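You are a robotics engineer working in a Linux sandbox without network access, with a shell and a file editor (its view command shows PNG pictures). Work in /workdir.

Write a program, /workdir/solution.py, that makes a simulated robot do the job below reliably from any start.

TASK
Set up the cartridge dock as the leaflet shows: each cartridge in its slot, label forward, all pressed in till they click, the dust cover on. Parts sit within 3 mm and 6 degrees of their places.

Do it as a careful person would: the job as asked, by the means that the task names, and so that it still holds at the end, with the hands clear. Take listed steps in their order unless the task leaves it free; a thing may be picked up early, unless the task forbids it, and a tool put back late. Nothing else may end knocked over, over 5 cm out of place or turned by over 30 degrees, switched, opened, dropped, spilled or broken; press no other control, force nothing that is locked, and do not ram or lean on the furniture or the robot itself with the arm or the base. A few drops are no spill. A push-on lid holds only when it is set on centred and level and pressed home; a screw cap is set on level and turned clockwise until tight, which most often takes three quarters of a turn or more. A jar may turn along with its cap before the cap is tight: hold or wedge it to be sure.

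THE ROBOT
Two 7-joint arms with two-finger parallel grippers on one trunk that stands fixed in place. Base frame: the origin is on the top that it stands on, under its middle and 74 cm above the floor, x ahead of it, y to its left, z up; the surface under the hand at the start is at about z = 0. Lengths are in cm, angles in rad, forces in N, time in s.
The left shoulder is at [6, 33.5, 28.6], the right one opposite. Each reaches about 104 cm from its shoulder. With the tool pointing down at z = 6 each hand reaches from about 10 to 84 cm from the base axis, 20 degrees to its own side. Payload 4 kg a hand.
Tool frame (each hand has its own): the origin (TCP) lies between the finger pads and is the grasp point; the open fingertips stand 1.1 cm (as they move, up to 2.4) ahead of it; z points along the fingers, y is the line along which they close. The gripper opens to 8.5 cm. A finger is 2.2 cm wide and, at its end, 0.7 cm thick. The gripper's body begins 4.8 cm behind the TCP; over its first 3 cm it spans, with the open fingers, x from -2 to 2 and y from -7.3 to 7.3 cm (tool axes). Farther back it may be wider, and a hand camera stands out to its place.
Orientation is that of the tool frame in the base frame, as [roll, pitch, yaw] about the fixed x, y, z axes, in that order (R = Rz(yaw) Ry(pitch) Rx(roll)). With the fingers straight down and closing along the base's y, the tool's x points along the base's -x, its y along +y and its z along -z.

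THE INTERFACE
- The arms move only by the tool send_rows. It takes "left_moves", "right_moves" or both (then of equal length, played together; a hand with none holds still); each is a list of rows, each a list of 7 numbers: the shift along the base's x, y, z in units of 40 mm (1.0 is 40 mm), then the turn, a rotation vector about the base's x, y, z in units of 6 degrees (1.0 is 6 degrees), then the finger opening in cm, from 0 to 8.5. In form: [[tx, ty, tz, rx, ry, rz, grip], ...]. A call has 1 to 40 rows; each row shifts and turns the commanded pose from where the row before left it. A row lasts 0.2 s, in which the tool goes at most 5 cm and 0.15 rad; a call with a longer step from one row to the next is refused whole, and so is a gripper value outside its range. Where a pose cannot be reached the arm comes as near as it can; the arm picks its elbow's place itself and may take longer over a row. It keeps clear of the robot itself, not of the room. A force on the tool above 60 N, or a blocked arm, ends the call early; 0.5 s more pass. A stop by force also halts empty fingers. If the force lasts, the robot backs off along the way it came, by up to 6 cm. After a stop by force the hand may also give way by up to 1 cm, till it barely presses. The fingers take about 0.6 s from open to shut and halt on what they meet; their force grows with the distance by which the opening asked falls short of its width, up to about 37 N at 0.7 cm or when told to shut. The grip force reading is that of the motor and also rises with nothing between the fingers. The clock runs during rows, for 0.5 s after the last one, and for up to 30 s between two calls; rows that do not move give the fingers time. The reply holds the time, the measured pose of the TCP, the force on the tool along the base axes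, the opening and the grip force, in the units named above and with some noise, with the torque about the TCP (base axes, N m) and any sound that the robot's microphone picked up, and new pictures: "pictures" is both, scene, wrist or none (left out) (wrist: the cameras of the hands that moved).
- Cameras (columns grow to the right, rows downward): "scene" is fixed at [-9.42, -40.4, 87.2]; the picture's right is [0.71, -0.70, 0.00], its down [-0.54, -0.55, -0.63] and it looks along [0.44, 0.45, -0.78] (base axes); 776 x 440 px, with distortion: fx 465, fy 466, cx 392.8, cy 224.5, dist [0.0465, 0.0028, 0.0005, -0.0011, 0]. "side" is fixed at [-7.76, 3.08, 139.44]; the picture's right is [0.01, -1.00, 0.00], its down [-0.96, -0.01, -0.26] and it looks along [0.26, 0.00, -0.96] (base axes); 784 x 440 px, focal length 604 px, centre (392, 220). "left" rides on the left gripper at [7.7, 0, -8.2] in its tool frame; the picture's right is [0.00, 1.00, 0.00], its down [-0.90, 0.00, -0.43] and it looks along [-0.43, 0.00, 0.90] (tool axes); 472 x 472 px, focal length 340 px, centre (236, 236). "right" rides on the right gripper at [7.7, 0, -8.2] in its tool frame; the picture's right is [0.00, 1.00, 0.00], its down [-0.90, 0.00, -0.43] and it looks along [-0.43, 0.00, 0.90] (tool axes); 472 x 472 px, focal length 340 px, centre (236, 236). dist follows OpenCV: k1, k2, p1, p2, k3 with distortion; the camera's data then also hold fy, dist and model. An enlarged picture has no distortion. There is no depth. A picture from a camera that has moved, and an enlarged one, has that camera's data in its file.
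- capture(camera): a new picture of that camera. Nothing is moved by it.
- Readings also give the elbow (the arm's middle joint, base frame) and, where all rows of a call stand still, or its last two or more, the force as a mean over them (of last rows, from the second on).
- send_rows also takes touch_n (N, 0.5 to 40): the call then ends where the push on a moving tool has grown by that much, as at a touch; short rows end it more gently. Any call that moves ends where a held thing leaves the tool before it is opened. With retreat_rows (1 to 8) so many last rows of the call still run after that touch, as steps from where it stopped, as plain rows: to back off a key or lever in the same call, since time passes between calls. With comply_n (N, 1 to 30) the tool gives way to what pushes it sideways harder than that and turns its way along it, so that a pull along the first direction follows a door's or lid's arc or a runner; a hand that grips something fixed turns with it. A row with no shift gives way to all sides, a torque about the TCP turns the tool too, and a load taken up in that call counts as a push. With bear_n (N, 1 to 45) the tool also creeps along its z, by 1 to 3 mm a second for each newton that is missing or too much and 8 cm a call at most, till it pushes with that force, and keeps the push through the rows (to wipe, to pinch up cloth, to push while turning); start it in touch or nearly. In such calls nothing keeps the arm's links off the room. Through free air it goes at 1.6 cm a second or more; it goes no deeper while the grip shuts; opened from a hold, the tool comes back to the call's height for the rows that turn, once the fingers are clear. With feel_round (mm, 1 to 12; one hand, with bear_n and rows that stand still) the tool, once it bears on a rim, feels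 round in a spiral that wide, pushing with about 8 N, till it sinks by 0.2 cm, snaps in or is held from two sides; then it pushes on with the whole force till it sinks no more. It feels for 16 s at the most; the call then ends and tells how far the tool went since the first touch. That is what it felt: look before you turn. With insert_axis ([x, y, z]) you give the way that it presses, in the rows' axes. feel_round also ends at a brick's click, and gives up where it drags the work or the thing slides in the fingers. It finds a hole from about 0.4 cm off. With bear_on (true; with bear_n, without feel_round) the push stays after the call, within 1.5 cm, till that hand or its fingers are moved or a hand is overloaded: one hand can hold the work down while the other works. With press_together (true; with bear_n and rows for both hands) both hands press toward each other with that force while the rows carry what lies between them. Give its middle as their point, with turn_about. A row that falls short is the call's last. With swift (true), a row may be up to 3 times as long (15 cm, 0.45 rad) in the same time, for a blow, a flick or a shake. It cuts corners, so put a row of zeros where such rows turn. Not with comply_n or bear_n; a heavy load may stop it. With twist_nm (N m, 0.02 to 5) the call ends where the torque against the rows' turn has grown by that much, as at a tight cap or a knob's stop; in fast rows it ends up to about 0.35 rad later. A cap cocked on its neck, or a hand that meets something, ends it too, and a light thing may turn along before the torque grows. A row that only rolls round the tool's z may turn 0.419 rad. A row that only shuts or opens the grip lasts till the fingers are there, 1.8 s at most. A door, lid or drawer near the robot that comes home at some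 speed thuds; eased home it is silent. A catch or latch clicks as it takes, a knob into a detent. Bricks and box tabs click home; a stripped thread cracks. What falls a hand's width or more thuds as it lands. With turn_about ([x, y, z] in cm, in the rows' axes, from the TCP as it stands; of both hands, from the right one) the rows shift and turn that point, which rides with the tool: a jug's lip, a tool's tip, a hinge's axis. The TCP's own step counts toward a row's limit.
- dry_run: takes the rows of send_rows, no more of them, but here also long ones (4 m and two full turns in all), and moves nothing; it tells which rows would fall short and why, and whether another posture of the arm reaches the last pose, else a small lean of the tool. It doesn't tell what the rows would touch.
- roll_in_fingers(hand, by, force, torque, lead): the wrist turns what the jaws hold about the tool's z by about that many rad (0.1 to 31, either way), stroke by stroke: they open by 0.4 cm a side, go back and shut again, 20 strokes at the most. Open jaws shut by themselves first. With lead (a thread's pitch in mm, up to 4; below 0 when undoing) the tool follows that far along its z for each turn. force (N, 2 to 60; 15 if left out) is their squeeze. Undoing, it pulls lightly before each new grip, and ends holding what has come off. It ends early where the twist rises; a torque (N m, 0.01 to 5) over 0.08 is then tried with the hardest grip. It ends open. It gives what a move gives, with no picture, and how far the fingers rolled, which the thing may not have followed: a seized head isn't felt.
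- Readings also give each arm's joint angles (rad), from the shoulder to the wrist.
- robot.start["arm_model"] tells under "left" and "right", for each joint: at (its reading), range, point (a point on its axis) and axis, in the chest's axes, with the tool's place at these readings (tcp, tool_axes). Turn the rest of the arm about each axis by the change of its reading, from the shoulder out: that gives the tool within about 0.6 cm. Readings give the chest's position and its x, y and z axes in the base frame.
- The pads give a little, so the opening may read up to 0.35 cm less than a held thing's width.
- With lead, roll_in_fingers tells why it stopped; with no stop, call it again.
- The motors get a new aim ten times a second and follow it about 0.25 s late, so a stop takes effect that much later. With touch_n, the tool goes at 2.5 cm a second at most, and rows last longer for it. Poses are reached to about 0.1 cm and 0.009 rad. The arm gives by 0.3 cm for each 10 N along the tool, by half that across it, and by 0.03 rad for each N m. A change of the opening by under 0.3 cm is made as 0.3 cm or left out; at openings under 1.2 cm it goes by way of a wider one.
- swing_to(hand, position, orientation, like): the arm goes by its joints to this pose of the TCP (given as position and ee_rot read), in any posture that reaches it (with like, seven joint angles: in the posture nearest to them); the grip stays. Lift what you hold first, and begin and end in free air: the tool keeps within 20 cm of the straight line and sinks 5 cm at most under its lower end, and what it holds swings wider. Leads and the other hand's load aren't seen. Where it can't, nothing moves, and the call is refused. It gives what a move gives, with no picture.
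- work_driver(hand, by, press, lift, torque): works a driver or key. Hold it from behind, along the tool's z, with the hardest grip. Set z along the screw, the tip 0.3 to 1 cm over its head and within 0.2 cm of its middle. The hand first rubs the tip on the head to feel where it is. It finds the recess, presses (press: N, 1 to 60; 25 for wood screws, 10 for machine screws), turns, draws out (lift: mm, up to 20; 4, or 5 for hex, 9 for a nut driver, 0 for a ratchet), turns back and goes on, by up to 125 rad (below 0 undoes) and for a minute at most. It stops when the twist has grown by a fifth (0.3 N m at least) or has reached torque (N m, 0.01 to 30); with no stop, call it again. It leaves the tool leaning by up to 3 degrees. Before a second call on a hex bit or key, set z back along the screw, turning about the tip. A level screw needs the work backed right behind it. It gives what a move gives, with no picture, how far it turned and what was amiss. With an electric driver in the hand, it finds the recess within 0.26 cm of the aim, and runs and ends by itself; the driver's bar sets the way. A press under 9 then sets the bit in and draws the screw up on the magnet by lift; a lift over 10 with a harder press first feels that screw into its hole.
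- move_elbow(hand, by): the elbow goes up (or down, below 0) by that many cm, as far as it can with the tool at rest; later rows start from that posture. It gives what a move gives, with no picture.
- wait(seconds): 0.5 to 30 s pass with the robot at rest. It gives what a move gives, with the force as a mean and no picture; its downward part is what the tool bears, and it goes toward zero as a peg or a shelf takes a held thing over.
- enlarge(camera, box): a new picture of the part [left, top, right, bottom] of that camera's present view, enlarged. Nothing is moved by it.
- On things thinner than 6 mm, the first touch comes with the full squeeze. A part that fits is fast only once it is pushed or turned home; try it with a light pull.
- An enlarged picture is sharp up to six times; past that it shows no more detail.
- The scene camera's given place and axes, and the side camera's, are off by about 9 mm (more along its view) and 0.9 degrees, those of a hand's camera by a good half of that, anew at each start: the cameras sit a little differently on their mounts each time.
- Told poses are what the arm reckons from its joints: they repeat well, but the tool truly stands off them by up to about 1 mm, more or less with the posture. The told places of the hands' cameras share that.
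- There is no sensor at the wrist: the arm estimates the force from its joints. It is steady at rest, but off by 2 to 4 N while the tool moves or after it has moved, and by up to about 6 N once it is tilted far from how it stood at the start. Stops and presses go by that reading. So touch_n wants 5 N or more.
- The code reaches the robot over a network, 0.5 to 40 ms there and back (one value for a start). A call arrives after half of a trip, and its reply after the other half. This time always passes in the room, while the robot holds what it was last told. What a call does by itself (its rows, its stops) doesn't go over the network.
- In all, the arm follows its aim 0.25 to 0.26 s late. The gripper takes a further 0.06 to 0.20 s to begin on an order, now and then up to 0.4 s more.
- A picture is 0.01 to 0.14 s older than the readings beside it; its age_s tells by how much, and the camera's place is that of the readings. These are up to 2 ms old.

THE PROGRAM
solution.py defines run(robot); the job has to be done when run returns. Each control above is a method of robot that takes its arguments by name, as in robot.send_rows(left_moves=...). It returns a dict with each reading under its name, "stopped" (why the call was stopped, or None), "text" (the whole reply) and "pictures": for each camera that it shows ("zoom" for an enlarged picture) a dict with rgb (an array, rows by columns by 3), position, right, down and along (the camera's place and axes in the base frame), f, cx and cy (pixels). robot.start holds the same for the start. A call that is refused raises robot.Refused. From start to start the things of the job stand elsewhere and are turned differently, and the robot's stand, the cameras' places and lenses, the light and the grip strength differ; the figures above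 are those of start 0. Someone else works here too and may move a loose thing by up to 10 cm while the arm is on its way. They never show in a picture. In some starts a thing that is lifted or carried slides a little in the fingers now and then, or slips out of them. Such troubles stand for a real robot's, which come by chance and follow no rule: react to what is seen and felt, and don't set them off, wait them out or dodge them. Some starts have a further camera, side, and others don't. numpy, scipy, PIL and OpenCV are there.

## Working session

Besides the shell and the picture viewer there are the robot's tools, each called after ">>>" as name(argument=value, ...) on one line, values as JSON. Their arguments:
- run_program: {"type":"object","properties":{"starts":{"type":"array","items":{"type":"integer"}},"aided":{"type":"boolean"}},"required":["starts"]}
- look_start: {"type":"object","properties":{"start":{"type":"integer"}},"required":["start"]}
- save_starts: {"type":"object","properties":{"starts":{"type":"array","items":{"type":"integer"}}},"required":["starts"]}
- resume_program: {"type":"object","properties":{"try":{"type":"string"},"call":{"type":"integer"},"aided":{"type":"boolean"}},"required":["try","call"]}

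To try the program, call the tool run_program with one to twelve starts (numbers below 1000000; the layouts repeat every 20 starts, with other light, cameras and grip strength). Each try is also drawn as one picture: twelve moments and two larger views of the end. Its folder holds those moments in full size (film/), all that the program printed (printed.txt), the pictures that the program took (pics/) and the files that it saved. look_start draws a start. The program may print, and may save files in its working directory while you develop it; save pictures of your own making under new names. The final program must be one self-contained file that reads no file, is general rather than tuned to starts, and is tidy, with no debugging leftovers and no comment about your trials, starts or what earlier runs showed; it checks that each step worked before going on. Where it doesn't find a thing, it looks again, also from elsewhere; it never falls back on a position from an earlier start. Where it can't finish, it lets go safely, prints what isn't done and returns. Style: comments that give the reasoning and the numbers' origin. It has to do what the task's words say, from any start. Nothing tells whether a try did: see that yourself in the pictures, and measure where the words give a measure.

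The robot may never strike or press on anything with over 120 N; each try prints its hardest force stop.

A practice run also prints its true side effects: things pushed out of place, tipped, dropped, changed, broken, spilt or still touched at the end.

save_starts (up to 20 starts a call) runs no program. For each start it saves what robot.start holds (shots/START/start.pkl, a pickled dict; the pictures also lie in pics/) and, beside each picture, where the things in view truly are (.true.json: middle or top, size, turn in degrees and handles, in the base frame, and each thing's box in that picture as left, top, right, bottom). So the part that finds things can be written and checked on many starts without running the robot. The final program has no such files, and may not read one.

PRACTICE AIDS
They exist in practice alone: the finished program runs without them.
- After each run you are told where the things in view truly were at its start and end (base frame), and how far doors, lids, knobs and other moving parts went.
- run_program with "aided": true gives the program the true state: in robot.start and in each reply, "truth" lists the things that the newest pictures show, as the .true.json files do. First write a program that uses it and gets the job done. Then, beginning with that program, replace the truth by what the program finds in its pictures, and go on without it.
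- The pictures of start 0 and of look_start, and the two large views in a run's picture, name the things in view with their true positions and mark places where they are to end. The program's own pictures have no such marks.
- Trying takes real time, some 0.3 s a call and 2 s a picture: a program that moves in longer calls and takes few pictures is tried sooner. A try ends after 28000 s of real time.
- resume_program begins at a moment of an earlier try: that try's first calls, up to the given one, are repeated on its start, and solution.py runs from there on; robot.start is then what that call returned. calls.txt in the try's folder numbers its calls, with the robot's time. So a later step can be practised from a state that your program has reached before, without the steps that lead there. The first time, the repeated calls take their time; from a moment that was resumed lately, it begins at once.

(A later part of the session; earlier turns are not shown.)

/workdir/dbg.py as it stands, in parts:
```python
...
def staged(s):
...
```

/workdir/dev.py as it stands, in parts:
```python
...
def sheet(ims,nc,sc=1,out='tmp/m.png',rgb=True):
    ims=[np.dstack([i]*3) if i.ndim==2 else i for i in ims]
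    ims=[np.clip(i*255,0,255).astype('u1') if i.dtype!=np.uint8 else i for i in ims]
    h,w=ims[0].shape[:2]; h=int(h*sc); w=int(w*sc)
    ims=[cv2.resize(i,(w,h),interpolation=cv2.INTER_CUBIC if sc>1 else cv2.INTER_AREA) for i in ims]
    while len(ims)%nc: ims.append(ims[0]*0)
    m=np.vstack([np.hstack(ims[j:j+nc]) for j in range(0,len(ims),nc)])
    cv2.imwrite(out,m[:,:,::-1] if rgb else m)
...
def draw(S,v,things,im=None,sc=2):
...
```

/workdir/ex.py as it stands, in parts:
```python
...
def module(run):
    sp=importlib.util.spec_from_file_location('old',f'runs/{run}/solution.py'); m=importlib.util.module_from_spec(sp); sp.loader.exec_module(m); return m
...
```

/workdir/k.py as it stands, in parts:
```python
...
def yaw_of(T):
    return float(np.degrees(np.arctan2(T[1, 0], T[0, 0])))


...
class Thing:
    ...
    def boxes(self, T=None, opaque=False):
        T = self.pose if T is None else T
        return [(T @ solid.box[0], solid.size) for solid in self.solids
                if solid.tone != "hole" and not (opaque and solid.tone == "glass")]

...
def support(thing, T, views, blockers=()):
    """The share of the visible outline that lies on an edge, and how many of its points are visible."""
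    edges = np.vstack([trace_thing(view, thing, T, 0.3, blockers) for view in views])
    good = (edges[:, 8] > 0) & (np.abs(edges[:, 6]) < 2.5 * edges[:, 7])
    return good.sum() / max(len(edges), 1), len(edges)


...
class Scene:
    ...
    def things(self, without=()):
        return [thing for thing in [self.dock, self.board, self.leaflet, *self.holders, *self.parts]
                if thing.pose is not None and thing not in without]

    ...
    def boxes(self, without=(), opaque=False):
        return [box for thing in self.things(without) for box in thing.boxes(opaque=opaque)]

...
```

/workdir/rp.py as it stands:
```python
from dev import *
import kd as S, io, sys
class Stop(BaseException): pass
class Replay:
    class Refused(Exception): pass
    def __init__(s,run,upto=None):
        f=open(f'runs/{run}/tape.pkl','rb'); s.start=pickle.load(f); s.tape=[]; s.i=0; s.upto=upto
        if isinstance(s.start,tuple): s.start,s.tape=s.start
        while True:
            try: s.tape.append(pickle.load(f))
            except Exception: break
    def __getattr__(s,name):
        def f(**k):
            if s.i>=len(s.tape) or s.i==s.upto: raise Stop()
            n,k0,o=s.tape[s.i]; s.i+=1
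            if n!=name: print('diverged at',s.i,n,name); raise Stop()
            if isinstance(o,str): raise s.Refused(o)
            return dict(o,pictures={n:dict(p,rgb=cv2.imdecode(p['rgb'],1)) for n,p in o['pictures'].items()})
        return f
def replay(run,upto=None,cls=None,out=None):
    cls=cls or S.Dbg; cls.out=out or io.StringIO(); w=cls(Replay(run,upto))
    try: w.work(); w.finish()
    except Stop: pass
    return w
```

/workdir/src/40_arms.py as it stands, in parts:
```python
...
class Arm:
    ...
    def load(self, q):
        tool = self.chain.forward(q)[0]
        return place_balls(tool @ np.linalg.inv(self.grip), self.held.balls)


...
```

```bash
cd /workdir; cat > d20.py <<'E'
import pickle,sys
run=sys.argv[1]; names=sys.argv[2:]
f=open(f'runs/{run}/tape.pkl','rb'); n=0; last={}
try:
    while True:
        x=pickle.load(f)
        o=x if isinstance(x,dict) else x[2]
        if isinstance(o,dict):
            tr=o.get('truth') or []
            for t in tr['things'] if isinstance(tr,dict) else tr:
                if any(k in t['name'] for k in names):
                    v=(t['centre'],t.get('yaw'),t.get('tilt'))
                    if last.get(t['name'])!=v: print(n,t['name'],v); last[t['name']]=v
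        n+=1
except EOFError: pass
E
python d20.py 022_start80 "cartridge dock" "dust"; sed -n 1,300p src/40_arms.py
```

```text
0 dust cover ([39.8, 39.5, 4.3], -153.0, 0)
0 cartridge dock ([36.0, 8.0, 3.2], -90.0, 0)
243 dust cover ([39.8, 39.4, 4.3], -152.0, 0)
244 dust cover ([39.8, 39.4, 6.8], -152.0, 0)
245 dust cover ([39.9, 39.4, 12.3], -152.0, 0)
246 dust cover ([39.9, 37.8, 17.3], -159.0, 19)
247 dust cover ([39.8, 36.5, 19.0], -167.0, 36)
248 dust cover ([39.7, 35.2, 19.8], -175.0, 54)
249 dust cover ([40.0, 34.4, 19.7], 180.0, 75)
250 dust cover ([40.2, 34.0, 15.9], 180.0, 90)
251 dust cover ([40.2, 34.0, 10.9], 180.0, 90)
252 dust cover ([40.2, 34.1, 7.8], 180.0, 90)
253 dust cover ([40.2, 34.1, 6.5], 180.0, 72)
254 dust cover ([39.6, 41.7, 6.5], 167.0, 72)
255 dust cover ([37.2, 37.5, 4.3], 156.0, 0)
283 dust cover ([37.3, 37.7, 4.3], 156.0, 0)
284 dust cover ([37.3, 37.6, 6.8], 156.0, 0)
285 dust cover ([37.3, 37.6, 12.3], 157.0, 0)
286 dust cover ([36.9, 30.9, 13.1], 139.0, 2)
287 dust cover ([36.6, 24.0, 14.0], 122.0, 3)
288 dust cover ([36.4, 17.4, 14.9], 106.0, 2)
289 dust cover ([36.2, 10.6, 15.7], 91.0, 0)
299 dust cover ([36.1, 10.5, 15.8], 91.0, 0)
300 dust cover ([36.1, 10.6, 9.7], 91.0, 0)
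301 dust cover ([36.2, 10.6, 8.7], 91.0, 0)
302 dust cover ([36.2, 10.6, 8.3], 91.0, 0)
303 dust cover ([36.2, 10.4, 8.0], 89.0, 4)
304 dust cover ([36.1, 10.4, 8.0], 89.0, 3)
305 dust cover ([36.1, 10.4, 8.0], 89.0, 4)

# ----------------------------------------------------------------------------- moving the arms
LEVERS = np.array([60, 60, 36, 48, 30, 30, 15])     # about how far, in cm, a radian of each joint moves the hand


class Setback(Exception):
    """A step did not work out; the caller looks again and tries anew."""


class Refusal(Setback):
    """The robot refused a call, and nothing has moved."""


class Arm:
    """One arm: its readings, its last orders and what it holds."""

    def __init__(self, name, start):
        self.name = name
        self.side = 1 if name == "left" else -1
        self.chain = Chain(start["arm_model"][name], pose(np.array(start["chest axes"]).T, start["chest position"]))
        self.foot = np.array(string_of_balls(self.chain.base + 2 * Z, self.chain.base + 24 * Z, 5.2, 9))
        self.offset = np.zeros(3)   # from the tool's told place to its true one
        self.aim = np.zeros(3)      # what is added to a place on the dock so as to hit it
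        self.opening = 8.5
        self.mount = np.eye(4)      # from the camera's told pose to its true one
        self.white = np.ones(3)     # the colour that this camera shows for white
        self.held = None            # the part in the fingers
        self.pinch = None           # the faces by which it is held
        self.grip = None            # the tool's pose in that part's frame
        self.way_out = None         # the pose to back out to while the hand is among things
        self.other = None
        self.read(start)

    def read(self, reply):
        def value(key):
            return np.array(reply[f"{self.name}_{key}"], float)

        self.tool = pose(Rot.from_euler("xyz", value("ee_rot")).as_matrix(), value("position") + self.offset)
        self.q, self.force, self.gap = value("joint angles"), value("contact_force"), float(value("finger_gap"))
        if self.held:
            self.held.pose = self.tool @ np.linalg.inv(self.grip)

    def correct(self, change):
        """Takes in that the arm truly stands this much off its told place."""
        self.offset = self.offset + change
        self.chain.points = self.chain.points + change
        self.chain.tool, self.tool = shift(change) @ self.chain.tool, shift(change) @ self.tool

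    def balls(self, q=None, opening=None):
        """The links and the hand, in the postures q."""
        tool, joints, _ = self.chain.forward(self.q[None] if q is None else q)
        return link_balls(joints), place_balls(tool, hand_balls(round(self.gap if opening is None else opening, 1)))

    def body(self, q=None, opening=None):
        """All balls of the arm in one posture."""
        links, hand = self.balls(None if q is None else q[None], opening)
        return np.vstack([self.foot, links[0], hand[0]])

    def behind_fingers(self, q):
        """The arm without its fingers, for checks that have to come close to those."""
        links, hand = self.balls(q[None])
        return np.vstack([self.foot, links[0], hand[0, 2 * FINGER_BALLS:]])

    def load(self, q):
        tool = self.chain.forward(q)[0]
        return place_balls(tool @ np.linalg.inv(self.grip), self.held.balls)


class Mover:
    """Plans and runs the arms' moves, clear of the room, of each other and of what is on the table."""

    def __init__(self, robot, obstacles):
        self.robot = robot
        self.obstacles = obstacles
        self.left, self.right = self.arms = [Arm(name, robot.start) for name in ("left", "right")]
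        self.left.other, self.right.other = self.right, self.left
        self.random = np.random.default_rng(0)

    def call(self, control, **arguments):
        try:
            reply = getattr(self.robot, control)(**arguments)
        except self.robot.Refused as refusal:
            raise Refusal(f"{control} was refused: {refusal}") from None
        if "left_position" in reply:
            for arm in self.arms:
                arm.read(reply)
        for arm in self.arms:
            # The pads give by up to 0.35 cm; fingers that are closer still have lost their hold.
            if arm.held and arm.gap < arm.pinch.width - 0.4:
                part, arm.held = arm.held, None
                part.arm, part.pose, part.hint = None, None, part.pose[:3, 3] * [1, 1, 0] + 2 * Z
                raise Setback(f"the {part.name} slipped out of the {arm.name} hand")
        return reply

    @staticmethod
    def rest_posture(arm):
        """Upper arm upright and hand high, so that the other hand reaches the table under it."""
        q = np.array([0.35 * arm.side, -0.3, 0, 1.5, 0, 1.6, 0]) * arm.chain.signs
        q[6] = np.clip(arm.q[6], -2.6, 2.6)
        if abs(arm.q[4]) > np.pi / 2:       # a wrist that is flipped over stays so
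            q[4:6] = 2.9 * np.sign(arm.q[4]), -q[5]
        return q

    def room_gap(self, arm, q, other=None, opening=None):
        """The least gap between the arm and the room, the mast, its own foot or the other arm."""
        links, hand = arm.balls(q, opening)
        hand = hand[:, COARSE]
        both = np.concatenate([links, hand], axis=1)
        around = np.vstack([MAST, arm.other.body() if other is None else other])
        own = [gap_to_balls(balls, np.vstack([arm.foot, upper])) for balls, upper in zip(hand, links[:, :7])]
        return np.min([gap_to_boxes(both, ROOM), gap_to_balls(both, around), own,
                       gap_to_boxes(links, self.obstacles(arm)) - 1], axis=0)

    def free_gap(self, arm, q, other=None, opening=None):
        """As room_gap, and the hand and its load have to clear the things on the table by 1 cm more."""
        boxes = self.obstacles(arm)
        gap = np.minimum(self.room_gap(arm, q, other, opening), gap_to_boxes(arm.balls(q, opening)[1], boxes) - 1)
        if arm.held:
            load = arm.load(q)
            around = np.vstack([MAST, arm.foot, arm.other.body() if other is None else other])
            gap = np.min([gap, gap_to_boxes(load, boxes + ROOM) - 0.5, gap_to_balls(load, around)], axis=0)
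        return gap

    def effort(self, arm, q, start=None):
        """What a posture costs: the way there, joints near their stops and an upper arm that leans back."""
        way = np.abs(q - (arm.q if start is None else start))
        return (way.max(axis=1) + 0.15 * way.sum(axis=1) + 6 * np.maximum(0.3 - arm.chain.slack(q), 0)
                + 4 * np.maximum(-q[:, 1] - 0.1, 0) + np.maximum(np.abs(q[:, 0]) - 1.5, 0))

    def posture(self, arm, goal, other=None, margin=2.5):
        """The cheapest posture in free air for a tool pose, with its cost, or None."""
        q = arm.chain.solve(goal)
        cost = self.effort(arm, q)
        for batch in np.array_split(np.argsort(cost)[:16], 4):
            if len(batch):
                free = batch[self.free_gap(arm, q[batch], other) > margin]
                if len(free):
                    return q[free[0]], cost[free[0]]
        return None

    def reach_in(self, arm, goal, away, opening, other=None, start=None, margin=0.8):
        """Postures for a straight move between goal and goal shifted by away: (outer, inner, cost) or None."""
        inner = arm.chain.solve(goal)
        inner = inner[np.argsort(self.effort(arm, inner, start))[:18]]
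        if not len(inner):
            return None
        q, gap, sound = inner, self.room_gap(arm, inner, other, opening), np.ones(len(inner), bool)
        for share in (1 / 3, 2 / 3, 1):
            before = q
            q, arrived = arm.chain.refine(q, shift(share * np.asarray(away)) @ goal, steps=4)
            sound &= arrived & (arm.chain.slack(q) > 0.06) & (np.abs(q - before).max(axis=1) < 0.35)
            gap = np.minimum(gap, self.room_gap(arm, q, other, opening))
        # The robot itself balks at about 1 cm from its own body, so gaps near that cost the most.
        cost = (self.effort(arm, q, start) + 0.7 * np.maximum(3 - gap, 0) + 4 * np.maximum(1.7 - gap, 0)
                + 6 * np.maximum(0.25 - arm.chain.slack(inner), 0))
        cost[~sound | (gap < margin)] = np.inf
        best = cost.argmin()
        return (q[best], inner[best], cost[best]) if np.isfinite(cost[best]) else None

    def low_ways(self, arm, goal):
        """Ways on which the fingertips go all but straight while the joints bring the hand round, the lowest first."""
        start, end = arm.chain.forward(np.array([arm.q, goal]))[0][:, :3, 3]
        count = int(max(np.abs(goal - arm.q).max() / 0.6, np.linalg.norm(end - start) / 10)) + 2
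        share = np.linspace(0, 1, count + 1)[1:-1, None]
        arch = np.sin(np.pi * share)
        for attempt in range(120):
            stray = self.random.normal(0, min(max(attempt - 4, 0) / 40, 1), 9)
            q = arm.q + share * (goal - arm.q) + arch * 0.5 * stray[:7]
            height = attempt % 5 * (1.5 + attempt / 50)
            places = start + share * (end - start) + arch * 4 * np.append(stray[7:], 0) + np.sqrt(arch) * height * Z
            q, arrived = arm.chain.refine(q, np.array([shift(place) for place in places]), turned=False)
            if arrived.all() and arm.chain.slack(q).min() > 0.08:
                yield [arm.q, *q, goal]

    def route(self, arm, goal):
        """Postures to pass through to the goal, or None.

        Where no plain way is free, two trees of free ways grow from the ends till they meet.
        """
        ends = list(zip((arm.q, goal), self.free_gap(arm, np.array([arm.q, goal]))))

        def advance(a, b):
            """The last free posture on the straight way from a to b; b itself if all of the way is free."""
            way = np.linspace(a, b, int(np.abs(b - a) @ LEVERS / 3) + 3)
            for first in range(1, len(way), 12):
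                q = way[first:first + 12]
                # An end of the way may lie closer to things than the 2 cm that are kept in between.
                need = np.min([np.minimum(gap - 0.3 + 2 * np.abs(q - end).max(axis=1), 2) for end, gap in ends], axis=0)
                blocked = self.free_gap(arm, q) < need
                if blocked.any():
                    return way[max(first + blocked.argmax() - 2, 0)]
            return b

        def grow(tree, target):
            """A tree is a list of ways from its root; the one that ends nearest to the target is carried on."""
            way = min(tree, key=lambda way: np.linalg.norm((way[-1] - target) * LEVERS))
            tree.append(way + [advance(way[-1], target)])
            return tree[-1]

        def shorten(way):
            last = next(i for i in range(len(way) - 1, 0, -1) if i == 1 or advance(way[0], way[i]) is way[i])
            return [way[0]] + (shorten(way[last:]) if last < len(way) - 1 else [way[-1]])

        def cost(way):
            height = arm.chain.forward(np.array(way))[0][:, 2, 3].max()
            return np.abs(np.diff(way, axis=0)).max(axis=1).sum() + 0.3 * len(way) + (height / 3 if arm.held else 0)

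        # A load always goes low: what slips out then falls no more than a hand's length, and stays on the table.
        if not arm.held and advance(arm.q, goal) is goal:
            return [arm.q, goal]
        for way in self.low_ways(arm, goal):
            if all(advance(a, b) is b for a, b in itertools.pairwise(way)):
                return way if arm.held else shorten(way)
        trees, found = ([[arm.q]], [[goal]]), []
        for attempt in range(400 if ends[1][1] > -1.5 else 0):
            side = attempt % 2
            target = arm.q + self.random.uniform() * (goal - arm.q) + self.random.normal(0, min(0.2 + attempt / 150, 0.9), 7)
            first = grow(trees[side], np.clip(target, arm.chain.low + 0.1, arm.chain.high - 0.1))
            second = grow(trees[1 - side], first[-1])
            if second[-1] is first[-1]:
                found.append(shorten((first + second[-2::-1])[::1 - 2 * side]))
            if len(found) > 4:
                break
        return min(found, key=cost, default=None)

    def travel(self, arm, goal):
        """Goes by the joints to a posture, if there is a clear way. Tells whether it got there."""
        stops = self.route(arm, goal)
        return stops is not None and all(self.swing_leg(arm, a, b) for a, b in itertools.pairwise(stops))

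    def swing(self, arm, goal):
        if not self.travel(arm, goal):
            raise Setback(f"the {arm.name} arm finds no clear way")

    def swing_leg(self, arm, a, b):
        """One straight piece of a way by the joints. Tells whether the robot went along with it."""
        if np.abs(b - a).max() < 0.004:
            return True
        tools = arm.chain.forward(np.linspace(a, b, 9))[0]
        path = tools[:, :3, 3]
        # swing_to allows 20 cm of bulge and 5 cm of sag; well within that it goes straight by the joints.
        if (np.linalg.norm(path - np.linspace(path[0], path[-1], 9), axis=1).max() < 14
                and path[:, 2].min() > path[[0, -1], 2].min() - 3.5):
            try:
                reply = self.call("swing_to", hand=arm.name, position=(path[-1] - arm.offset).tolist(), like=b.tolist(),
                                  orientation=Rot.from_matrix(tools[-1, :3, :3]).as_euler("xyz").tolist())
                return self.arrived(arm, tools[-1], reply)
            except Refusal:     # it wants a wide berth round a load; short pieces of the way can go by rows
                if np.abs(b - a).max() < 0.2:
                    return self.arrived(arm, tools[-1], self.rows(arm, tools[-1]))
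        return self.swing_leg(arm, a, (a + b) / 2) and self.swing_leg(arm, (a + b) / 2, b)

    def rest(self, arm):
        if np.abs(arm.q - self.rest_posture(arm)).max() > 0.3:
            self.swing(arm, self.rest_posture(arm))

    def rows(self, arm, goal=None, opening=None, step=2.0, still=0, **options):
        """A straight move at step cm a row, then some still rows; gives the robot's reply."""
        goal = arm.tool if goal is None else goal
        arm.opening = arm.opening if opening is None else float(np.clip(opening, 0, 8.5))
        way = goal[:3, 3] - arm.tool[:3, 3]
        spin = np.degrees(Rot.from_matrix(goal[:3, :3] @ arm.tool[:3, :3].T).as_rotvec())
        count = int(min(np.ceil(max(np.linalg.norm(way) / step, np.linalg.norm(spin) / 5) - 1e-3), 40 - still))
        # A row counts shifts in units of 4 cm and turns in units of 6 degrees.
        moves = [[*(way / count / 4).tolist(), *(spin / count / 6).tolist(), arm.opening] for _ in range(count)]
        moves += [[0, 0, 0, 0, 0, 0, arm.opening]] * max(still, 1 - count)
        return self.call("send_rows", **{f"{arm.name}_moves": moves}, **options)

    def line(self, arm, goal, step=2.0, **options):
        """A straight move that has to arrive."""
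        if not self.arrived(arm, goal, self.rows(arm, goal, step=step, **options)):
            raise Setback(f"the {arm.name} hand fell short of its goal")

    @staticmethod
    def arrived(arm, goal, reply):
        distance, angle = apart(arm.tool, goal)
        if reply["stopped"] and distance > 0.45:
            raise Setback(f"the {arm.name} hand met something {distance:.1f} cm before its goal")
        return distance < 0.7 and angle < 4

    def fingers(self, arm, opening):
        if abs(opening - arm.opening) > 0.01:
            self.rows(arm, opening=opening, still=2)
```

```bash
cd /workdir; cat ex.py; echo ----; cat d16.py; echo ---; cat sw.py; ls; cat dev.py
```

```text
# replays a run with its own program and stores the state at chosen steps
import sys,importlib.util,io,pickle,copy,resource
from dev import *
import rp
def module(run):
    sp=importlib.util.spec_from_file_location('old',f'runs/{run}/solution.py'); m=importlib.util.module_from_spec(sp); sp.loader.exec_module(m); return m
def rawview(v): return v.raw
def extract(run,LIM=int(__import__("os").environ.get("LIM",9999))):
    O=module(run); recs=[]; views=[]
    def state(s,kind,vs,**k):
        sc=s.scene
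        recs.append(dict(kind=kind,n=s.n,views=[v.id for v in vs],poses={t.name:t.pose for t in sc.things() if t.name!='holder'},holders=[(h.body.size[:2],h.pose) for h in sc.holders],
            seats={p.name:p.seat for p in sc.parts},truth=copy.deepcopy(s.truth),arms={a.name:dict(offset=a.offset,mount=a.mount,white=a.white,q=a.q,tool=a.tool,gap=a.gap,grip=a.grip,held=a.held and a.held.name,pinch=a.held and a.held.pinches.index(a.pinch)) for a in s.arms},**k))
    class D(O.Dbg):
        def snap(s,arm):
            v=super().snap(arm); v.id=len(views); p=s.robot.tape[s.robot.i-1][2]['pictures'][arm.name]
            views.append(dict(p,hand=arm.name,n=s.n,q={a.name:a.q for a in s.arms},T={a.name:a.tool for a in s.arms},gap={a.name:a.gap for a in s.arms})); return v
        def measure_grip(s,arm,view,**k):
            state(s,'grip',[view],part=arm.held.name,hand=arm.name,at_dock=sys._getframe(1).f_code.co_name!='take'); return super().measure_grip(arm,view,**k)
        def call(s,c,**k):
            if s.n>LIM: raise rp.Stop()
            return super().call(c,**k)
        def confirm(s,part,view):
            state(s,'confirm',[view]+list(part.views),part=part.name); return super().confirm(part,view)
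    D.out=io.StringIO(); w=D(rp.Replay(run)); sc=w.scene
    fd=sc.follow_dock; rv=sc.review
    def follow(vs,*a): state(w,'dock',vs); return fd(vs,*a)
    def review(vs,target=None): state(w,'review',vs,target=target); return rv(vs,target)
    sc.follow_dock=follow; sc.review=review
    import contextlib
    try:
        with contextlib.redirect_stdout(D.out): w.work(); w.finish()
    except rp.Stop: pass
    pickle.dump(dict(start=w.robot.start,recs=recs,views=views),open(f'runs/{run}/states.pkl','wb'))
    print(run,len(recs),w.robot.i,len(w.robot.tape),'MB',resource.getrusage(0).ru_maxrss//1024)
class Bot:
    class Refused(Exception): pass
    def __init__(s,st): s.start=st
_c={}
def states(run):
    if run not in _c: _c.clear(); _c[run]=pickle.load(open(f'runs/{run}/states.pkl','rb'))
    return _c[run]
def restore(S,run,r,ids=None):
    d=states(run); w=S.Worker(Bot(d['start'])); sc=w.scene; P={p.name:p for p in sc.parts}
    for t in [sc.dock,sc.board,sc.leaflet,*sc.parts]: t.pose=r['poses'].get(t.name)
    for p in sc.parts: p.seat=r['seats'][p.name]
    for size,T in r['holders']: h=S.make_holder(size); h.pose=T; sc.holders.append(h)
    for a in w.arms:
        x=r['arms'][a.name]; a.correct(x['offset']); a.mount,a.white=x['mount'],x['white']
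    V=[]
    for i in r['views'] if ids is None else ids:
        v=d['views'][i]
        for a in w.arms: a.q,a.tool,a.gap=v['q'][a.name],v['T'][a.name],v['gap'][a.name]
        V.append(S.View(dict(v,rgb=cv2.imdecode(v['rgb'],1)),w.left if v['hand']=='left' else w.right))
    for a in w.arms:
        x=r['arms'][a.name]; a.q,a.tool,a.gap,a.grip=x['q'],x['tool'],x['gap'],x['grip']
        if x['held']: a.held=P[x['held']]; a.held.arm=a; a.pinch=a.held.pinches[x['pinch']]
    return w,V,P
def tkey(n): return {'knob':'selector knob','dock':'cartridge dock'}.get(n,n.replace(' cartridge',' design cartridge'))
if __name__=='__main__':
    for run in sys.argv[1:]: extract(run)
----
from ex import *
import k as S, time
for f in sorted(glob.glob('runs/*/states.pkl')):
    run=f.split('/')[1]
    for r in states(run)['recs']:
        if r['kind']=='dock' and len(r['views'])>1 and r['seats']['dust cover'] is not None:
            w,V,P=restore(S,run,r); sc=w.scene; p=sc.cover
            ok=sc.follow_dock(V); T=S.fit(p,p.pose,V,(0.6,0.4,0.3,0.2,0.15),sc.blockers(p,p.pose))
            t=r['truth']['dust cover']; td=r['truth']['cartridge dock']
            print(run,r['n'],ok,'dockerr',(sc.dock.pose[:2,3]-td['centre'][:2]).round(2),'off',(T-p.pose)[:3,3].round(2),np.round(S.apart(T,p.pose),2),'low',round(float(p.lowest(T))-4.3,2),'true',t['centre'],t.get('tilt'),np.round(np.subtract(t['centre'],td['centre']),1))
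---
import sys,rp
from dev import *
import k as S
run=sys.argv[1]; R=rp.Replay(run); arms={n:S.Arm(n,R.start) for n in('left','right')}
a,b=int(sys.argv[2]),int(sys.argv[3]); prev=None
for i,(n,k,o) in enumerate(R.tape[:b],1):
    if isinstance(o,str):
        if i>=a: print(i,n,'refused')
        continue
    if 'left_position' not in o: continue
    if i>=a:
        h=k.get('hand') or ('left' if 'left_moves' in k else 'right')
        print(i,n,h,o['time_s'],round(o['time_s']-prev['time_s'],1),o[h+'_position'],o[h+'_finger_gap'],o.get('stopped'),[l for l in o['text'].splitlines() if l.startswith('heard')])
        if n=='swing_to':
            q0,q1=np.array(prev[h+'_joint angles']),np.array(k['like']); print('   q',q0,'->',q1,'got',o[h+'_joint angles']); T=arms[h].chain.forward(np.linspace(q0,q1,7))[0]; print('   ',T[:,:3,3].round(0).tolist(),S.tilt_of(T).round(0))
    prev=o
c1.py
c2.py
c3.py
c4.py
c5.py
c6.py
c7.py
cal.py
cal0.pkl
cal2.py
col.py
col2.py
col3.py
col4.py
coll.py
d1.py
d10.py
d11.py
d12.py
d13.py
d14.py
d15.py
d16.py
d17.py
d2.py
d20.py
d3.py
d4.py
d5.py
d6.py
d7.py
d8.py
d9.py
data.pkl
dbg.py
dev.py
drops.py
ed.py
ex.py
exp2.py
exp3.py
exp4.py
exphead.py
explib.py
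fake.py
g1.py
g2.py
k.py
kd.py
lg.sh
lib0.py
m1.py
m2.py
m3.py
m4.py
mc.py
meas.py
mf.py
mg.py
mg2.py
mk.sh
mkscenes.py
mn.py
model0.py
mont.py
pics
reg.py
rp.py
runs
shots
solution.py
src
start0
sw.py
sw2.py
t1.py
t2.py
t3.py
t4.py
t5.py
t6.py
t7.py
tmp
tv.sh
import pickle,json,glob,cv2,numpy as np
from scipy.spatial.transform import Rotation as Rot
np.set_printoptions(precision=3,suppress=True,linewidth=170)
def load(s): return pickle.load(open(f'shots/{s}/start.pkl','rb'))
def truth(s):
    T={}
    for f in glob.glob(f'shots/{s}/pics/*.true.json'):
        for t in json.load(open(f))['things']: T[t['name'].replace(' design cartridge','')]=t
    return T
def ray(p,uv):
    K=np.array([[p['f'],0,p['cx']],[0,p.get('fy',p['f']),p['cy']],[0,0,1]])
    x=cv2.undistortPoints(np.array([[uv]],float),K,np.array(p.get('dist',np.zeros(5)),float))[0,0]
    return x[0]*p['right']+x[1]*p['down']+p['along']
def hit(p,uv,val,ax=2):
    d=ray(p,uv); return p['position']+d*(val-p['position'][ax])/d[ax]
def fk(m,q):
    R=np.eye(3); t=np.zeros(3); P=[]
    for a,pt,q0,qi in zip(m['axis'],m['point'],m['at'],q):
        pt=np.array(pt); P.append(R@pt+t)
        r=Rot.from_rotvec(np.array(a)/np.linalg.norm(a)*(qi-q0)).as_matrix()
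        t=R@(pt-r@pt)+t; R=R@r
    P.append(R@np.array(m['tcp'])+t)
    return np.array(P)+[0,0,28.59],R@np.array(m['tool_axes']).T
def data(s):
    d=pickle.load(open(sorted(glob.glob(f'runs/*_start{s}/data.pkl'))[0],'rb'))
    for v in d['views']: v['rgb']=cv2.imdecode(v['rgb'],1)
    return d
def sheet(ims,nc,sc=1,out='tmp/m.png',rgb=True):
    ims=[np.dstack([i]*3) if i.ndim==2 else i for i in ims]
    ims=[np.clip(i*255,0,255).astype('u1') if i.dtype!=np.uint8 else i for i in ims]
    h,w=ims[0].shape[:2]; h=int(h*sc); w=int(w*sc)
    ims=[cv2.resize(i,(w,h),interpolation=cv2.INTER_CUBIC if sc>1 else cv2.INTER_AREA) for i in ims]
    while len(ims)%nc: ims.append(ims[0]*0)
    m=np.vstack([np.hstack(ims[j:j+nc]) for j in range(0,len(ims),nc)])
    cv2.imwrite(out,m[:,:,::-1] if rgb else m)
def views(s,S,d=None):
    d=d or data(s); arms={n:S.Arm(n,d['start']) for n in('left','right')}; arms['left'].other,arms['right'].other=arms['right'],arms['left']
    V={}
    for a in arms.values(): a.white=np.array([228.,203,193])
    for v in d['views']:
        for n,a in arms.items(): a.q,a.tool,a.gap=v['q'][n],v['T'][n],v['gap'][n]
        V[v['name']]=S.View(v,arms[v['hand']]); V[v['name']].name=v['name']
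    return V,arms,d['truth']
def draw(S,v,things,im=None,sc=2):
    im=cv2.resize(np.ascontiguousarray(v.rgb),None,fx=sc,fy=sc,interpolation=cv2.INTER_CUBIC) if im is None else im
    for t,T in things:
        if T is None: continue
        for s in list(t.solids)+list(t.marks):
            P=S.apply(T,s.vertices)
            if v.depth(P).min()<1.5: continue
            h=cv2.convexHull((((v.project(P)+.5)*sc-.5)*8).astype('i4'))
            cv2.polylines(im,[h],True,(0,255,255) if s is t.body else (255,255,0),1,cv2.LINE_AA,3)
    return im
def crop(S,v,things,c,half=6,n=300):
    u=v.project(np.array(c)[None])[0]; r=half*v.f/v.depth(np.array(c)); sc=n/2/r
    im=draw(S,v,things,sc=sc); return cv2.getRectSubPix(im,(n,n),tuple(map(float,(u+.5)*sc)))
```

```bash
cd /workdir; export OMP_NUM_THREADS=1 OPENBLAS_NUM_THREADS=1; cat > d21.py <<'E'
from ex import *
import contextlib
run=sys.argv[1]; O=module(run)
class D(O.Dbg): pass
D.out=io.StringIO(); w=D(rp.Replay(run)); sc=w.scene; fd=sc.follow_dock; ims=[]
def follow(vs,*a):
    T0=sc.dock.pose; ok=fd(vs,*a); T=sc.dock.pose
    bl=[b for p in sc.parts if p.pose is not None for b in p.boxes(opaque=True)]
    print(w.n,ok,len(vs),T[:2,3].round(2),round(O.yaw_of(T),2),[np.round(O.support(sc.dock,T,[v],bl),2).tolist() for v in vs],[a.aim.round(2).tolist() for a in w.arms],file=sys.stderr)
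    if w.n>195: ims.extend(draw(O,v,[(t,t.pose) for t in sc.things()],sc=1) for v in vs)
    return ok
sc.follow_dock=follow
try:
    with contextlib.redirect_stdout(D.out): O.staged(w)
except rp.Stop: pass
sheet(ims[:12],4,0.9)
E
python d21.py 022_start80
```

```text
189 True 1 [35.9   8.28] 0.21 [[0.9, 260.0]] [[0.0, 0.0, 0.0], [0.0, 0.0, 0.0]]
206 False 3 [35.9   8.28] 0.21 [[0.36, 367.0], [0.23, 354.0], [0.26, 301.0]] [[0.2, -0.08, 0.0], [0.0, 0.0, 0.0]]
215 False 3 [35.9   8.28] 0.21 [[0.21, 342.0], [0.27, 328.0], [0.34, 340.0]] [[0.2, -0.08, 0.0], [0.0, 0.0, 0.0]]
215 True 3 [36.24  8.43] 0.54 [[0.13, 342.0], [0.5, 328.0], [0.97, 341.0]] [[0.2, -0.08, 0.0], [0.0, 0.0, 0.0]]
298 True 1 [35.9   8.24] 0.18 [[0.95, 330.0]] [[0.2, -0.08, 0.0], [0.0, 0.0, 0.0]]
316 True 3 [36.    8.27] 0.19 [[0.89, 295.0], [0.67, 341.0], [0.14, 295.0]] [[0.11, -0.15, 0.0], [0.0, 0.0, 0.0]]
```

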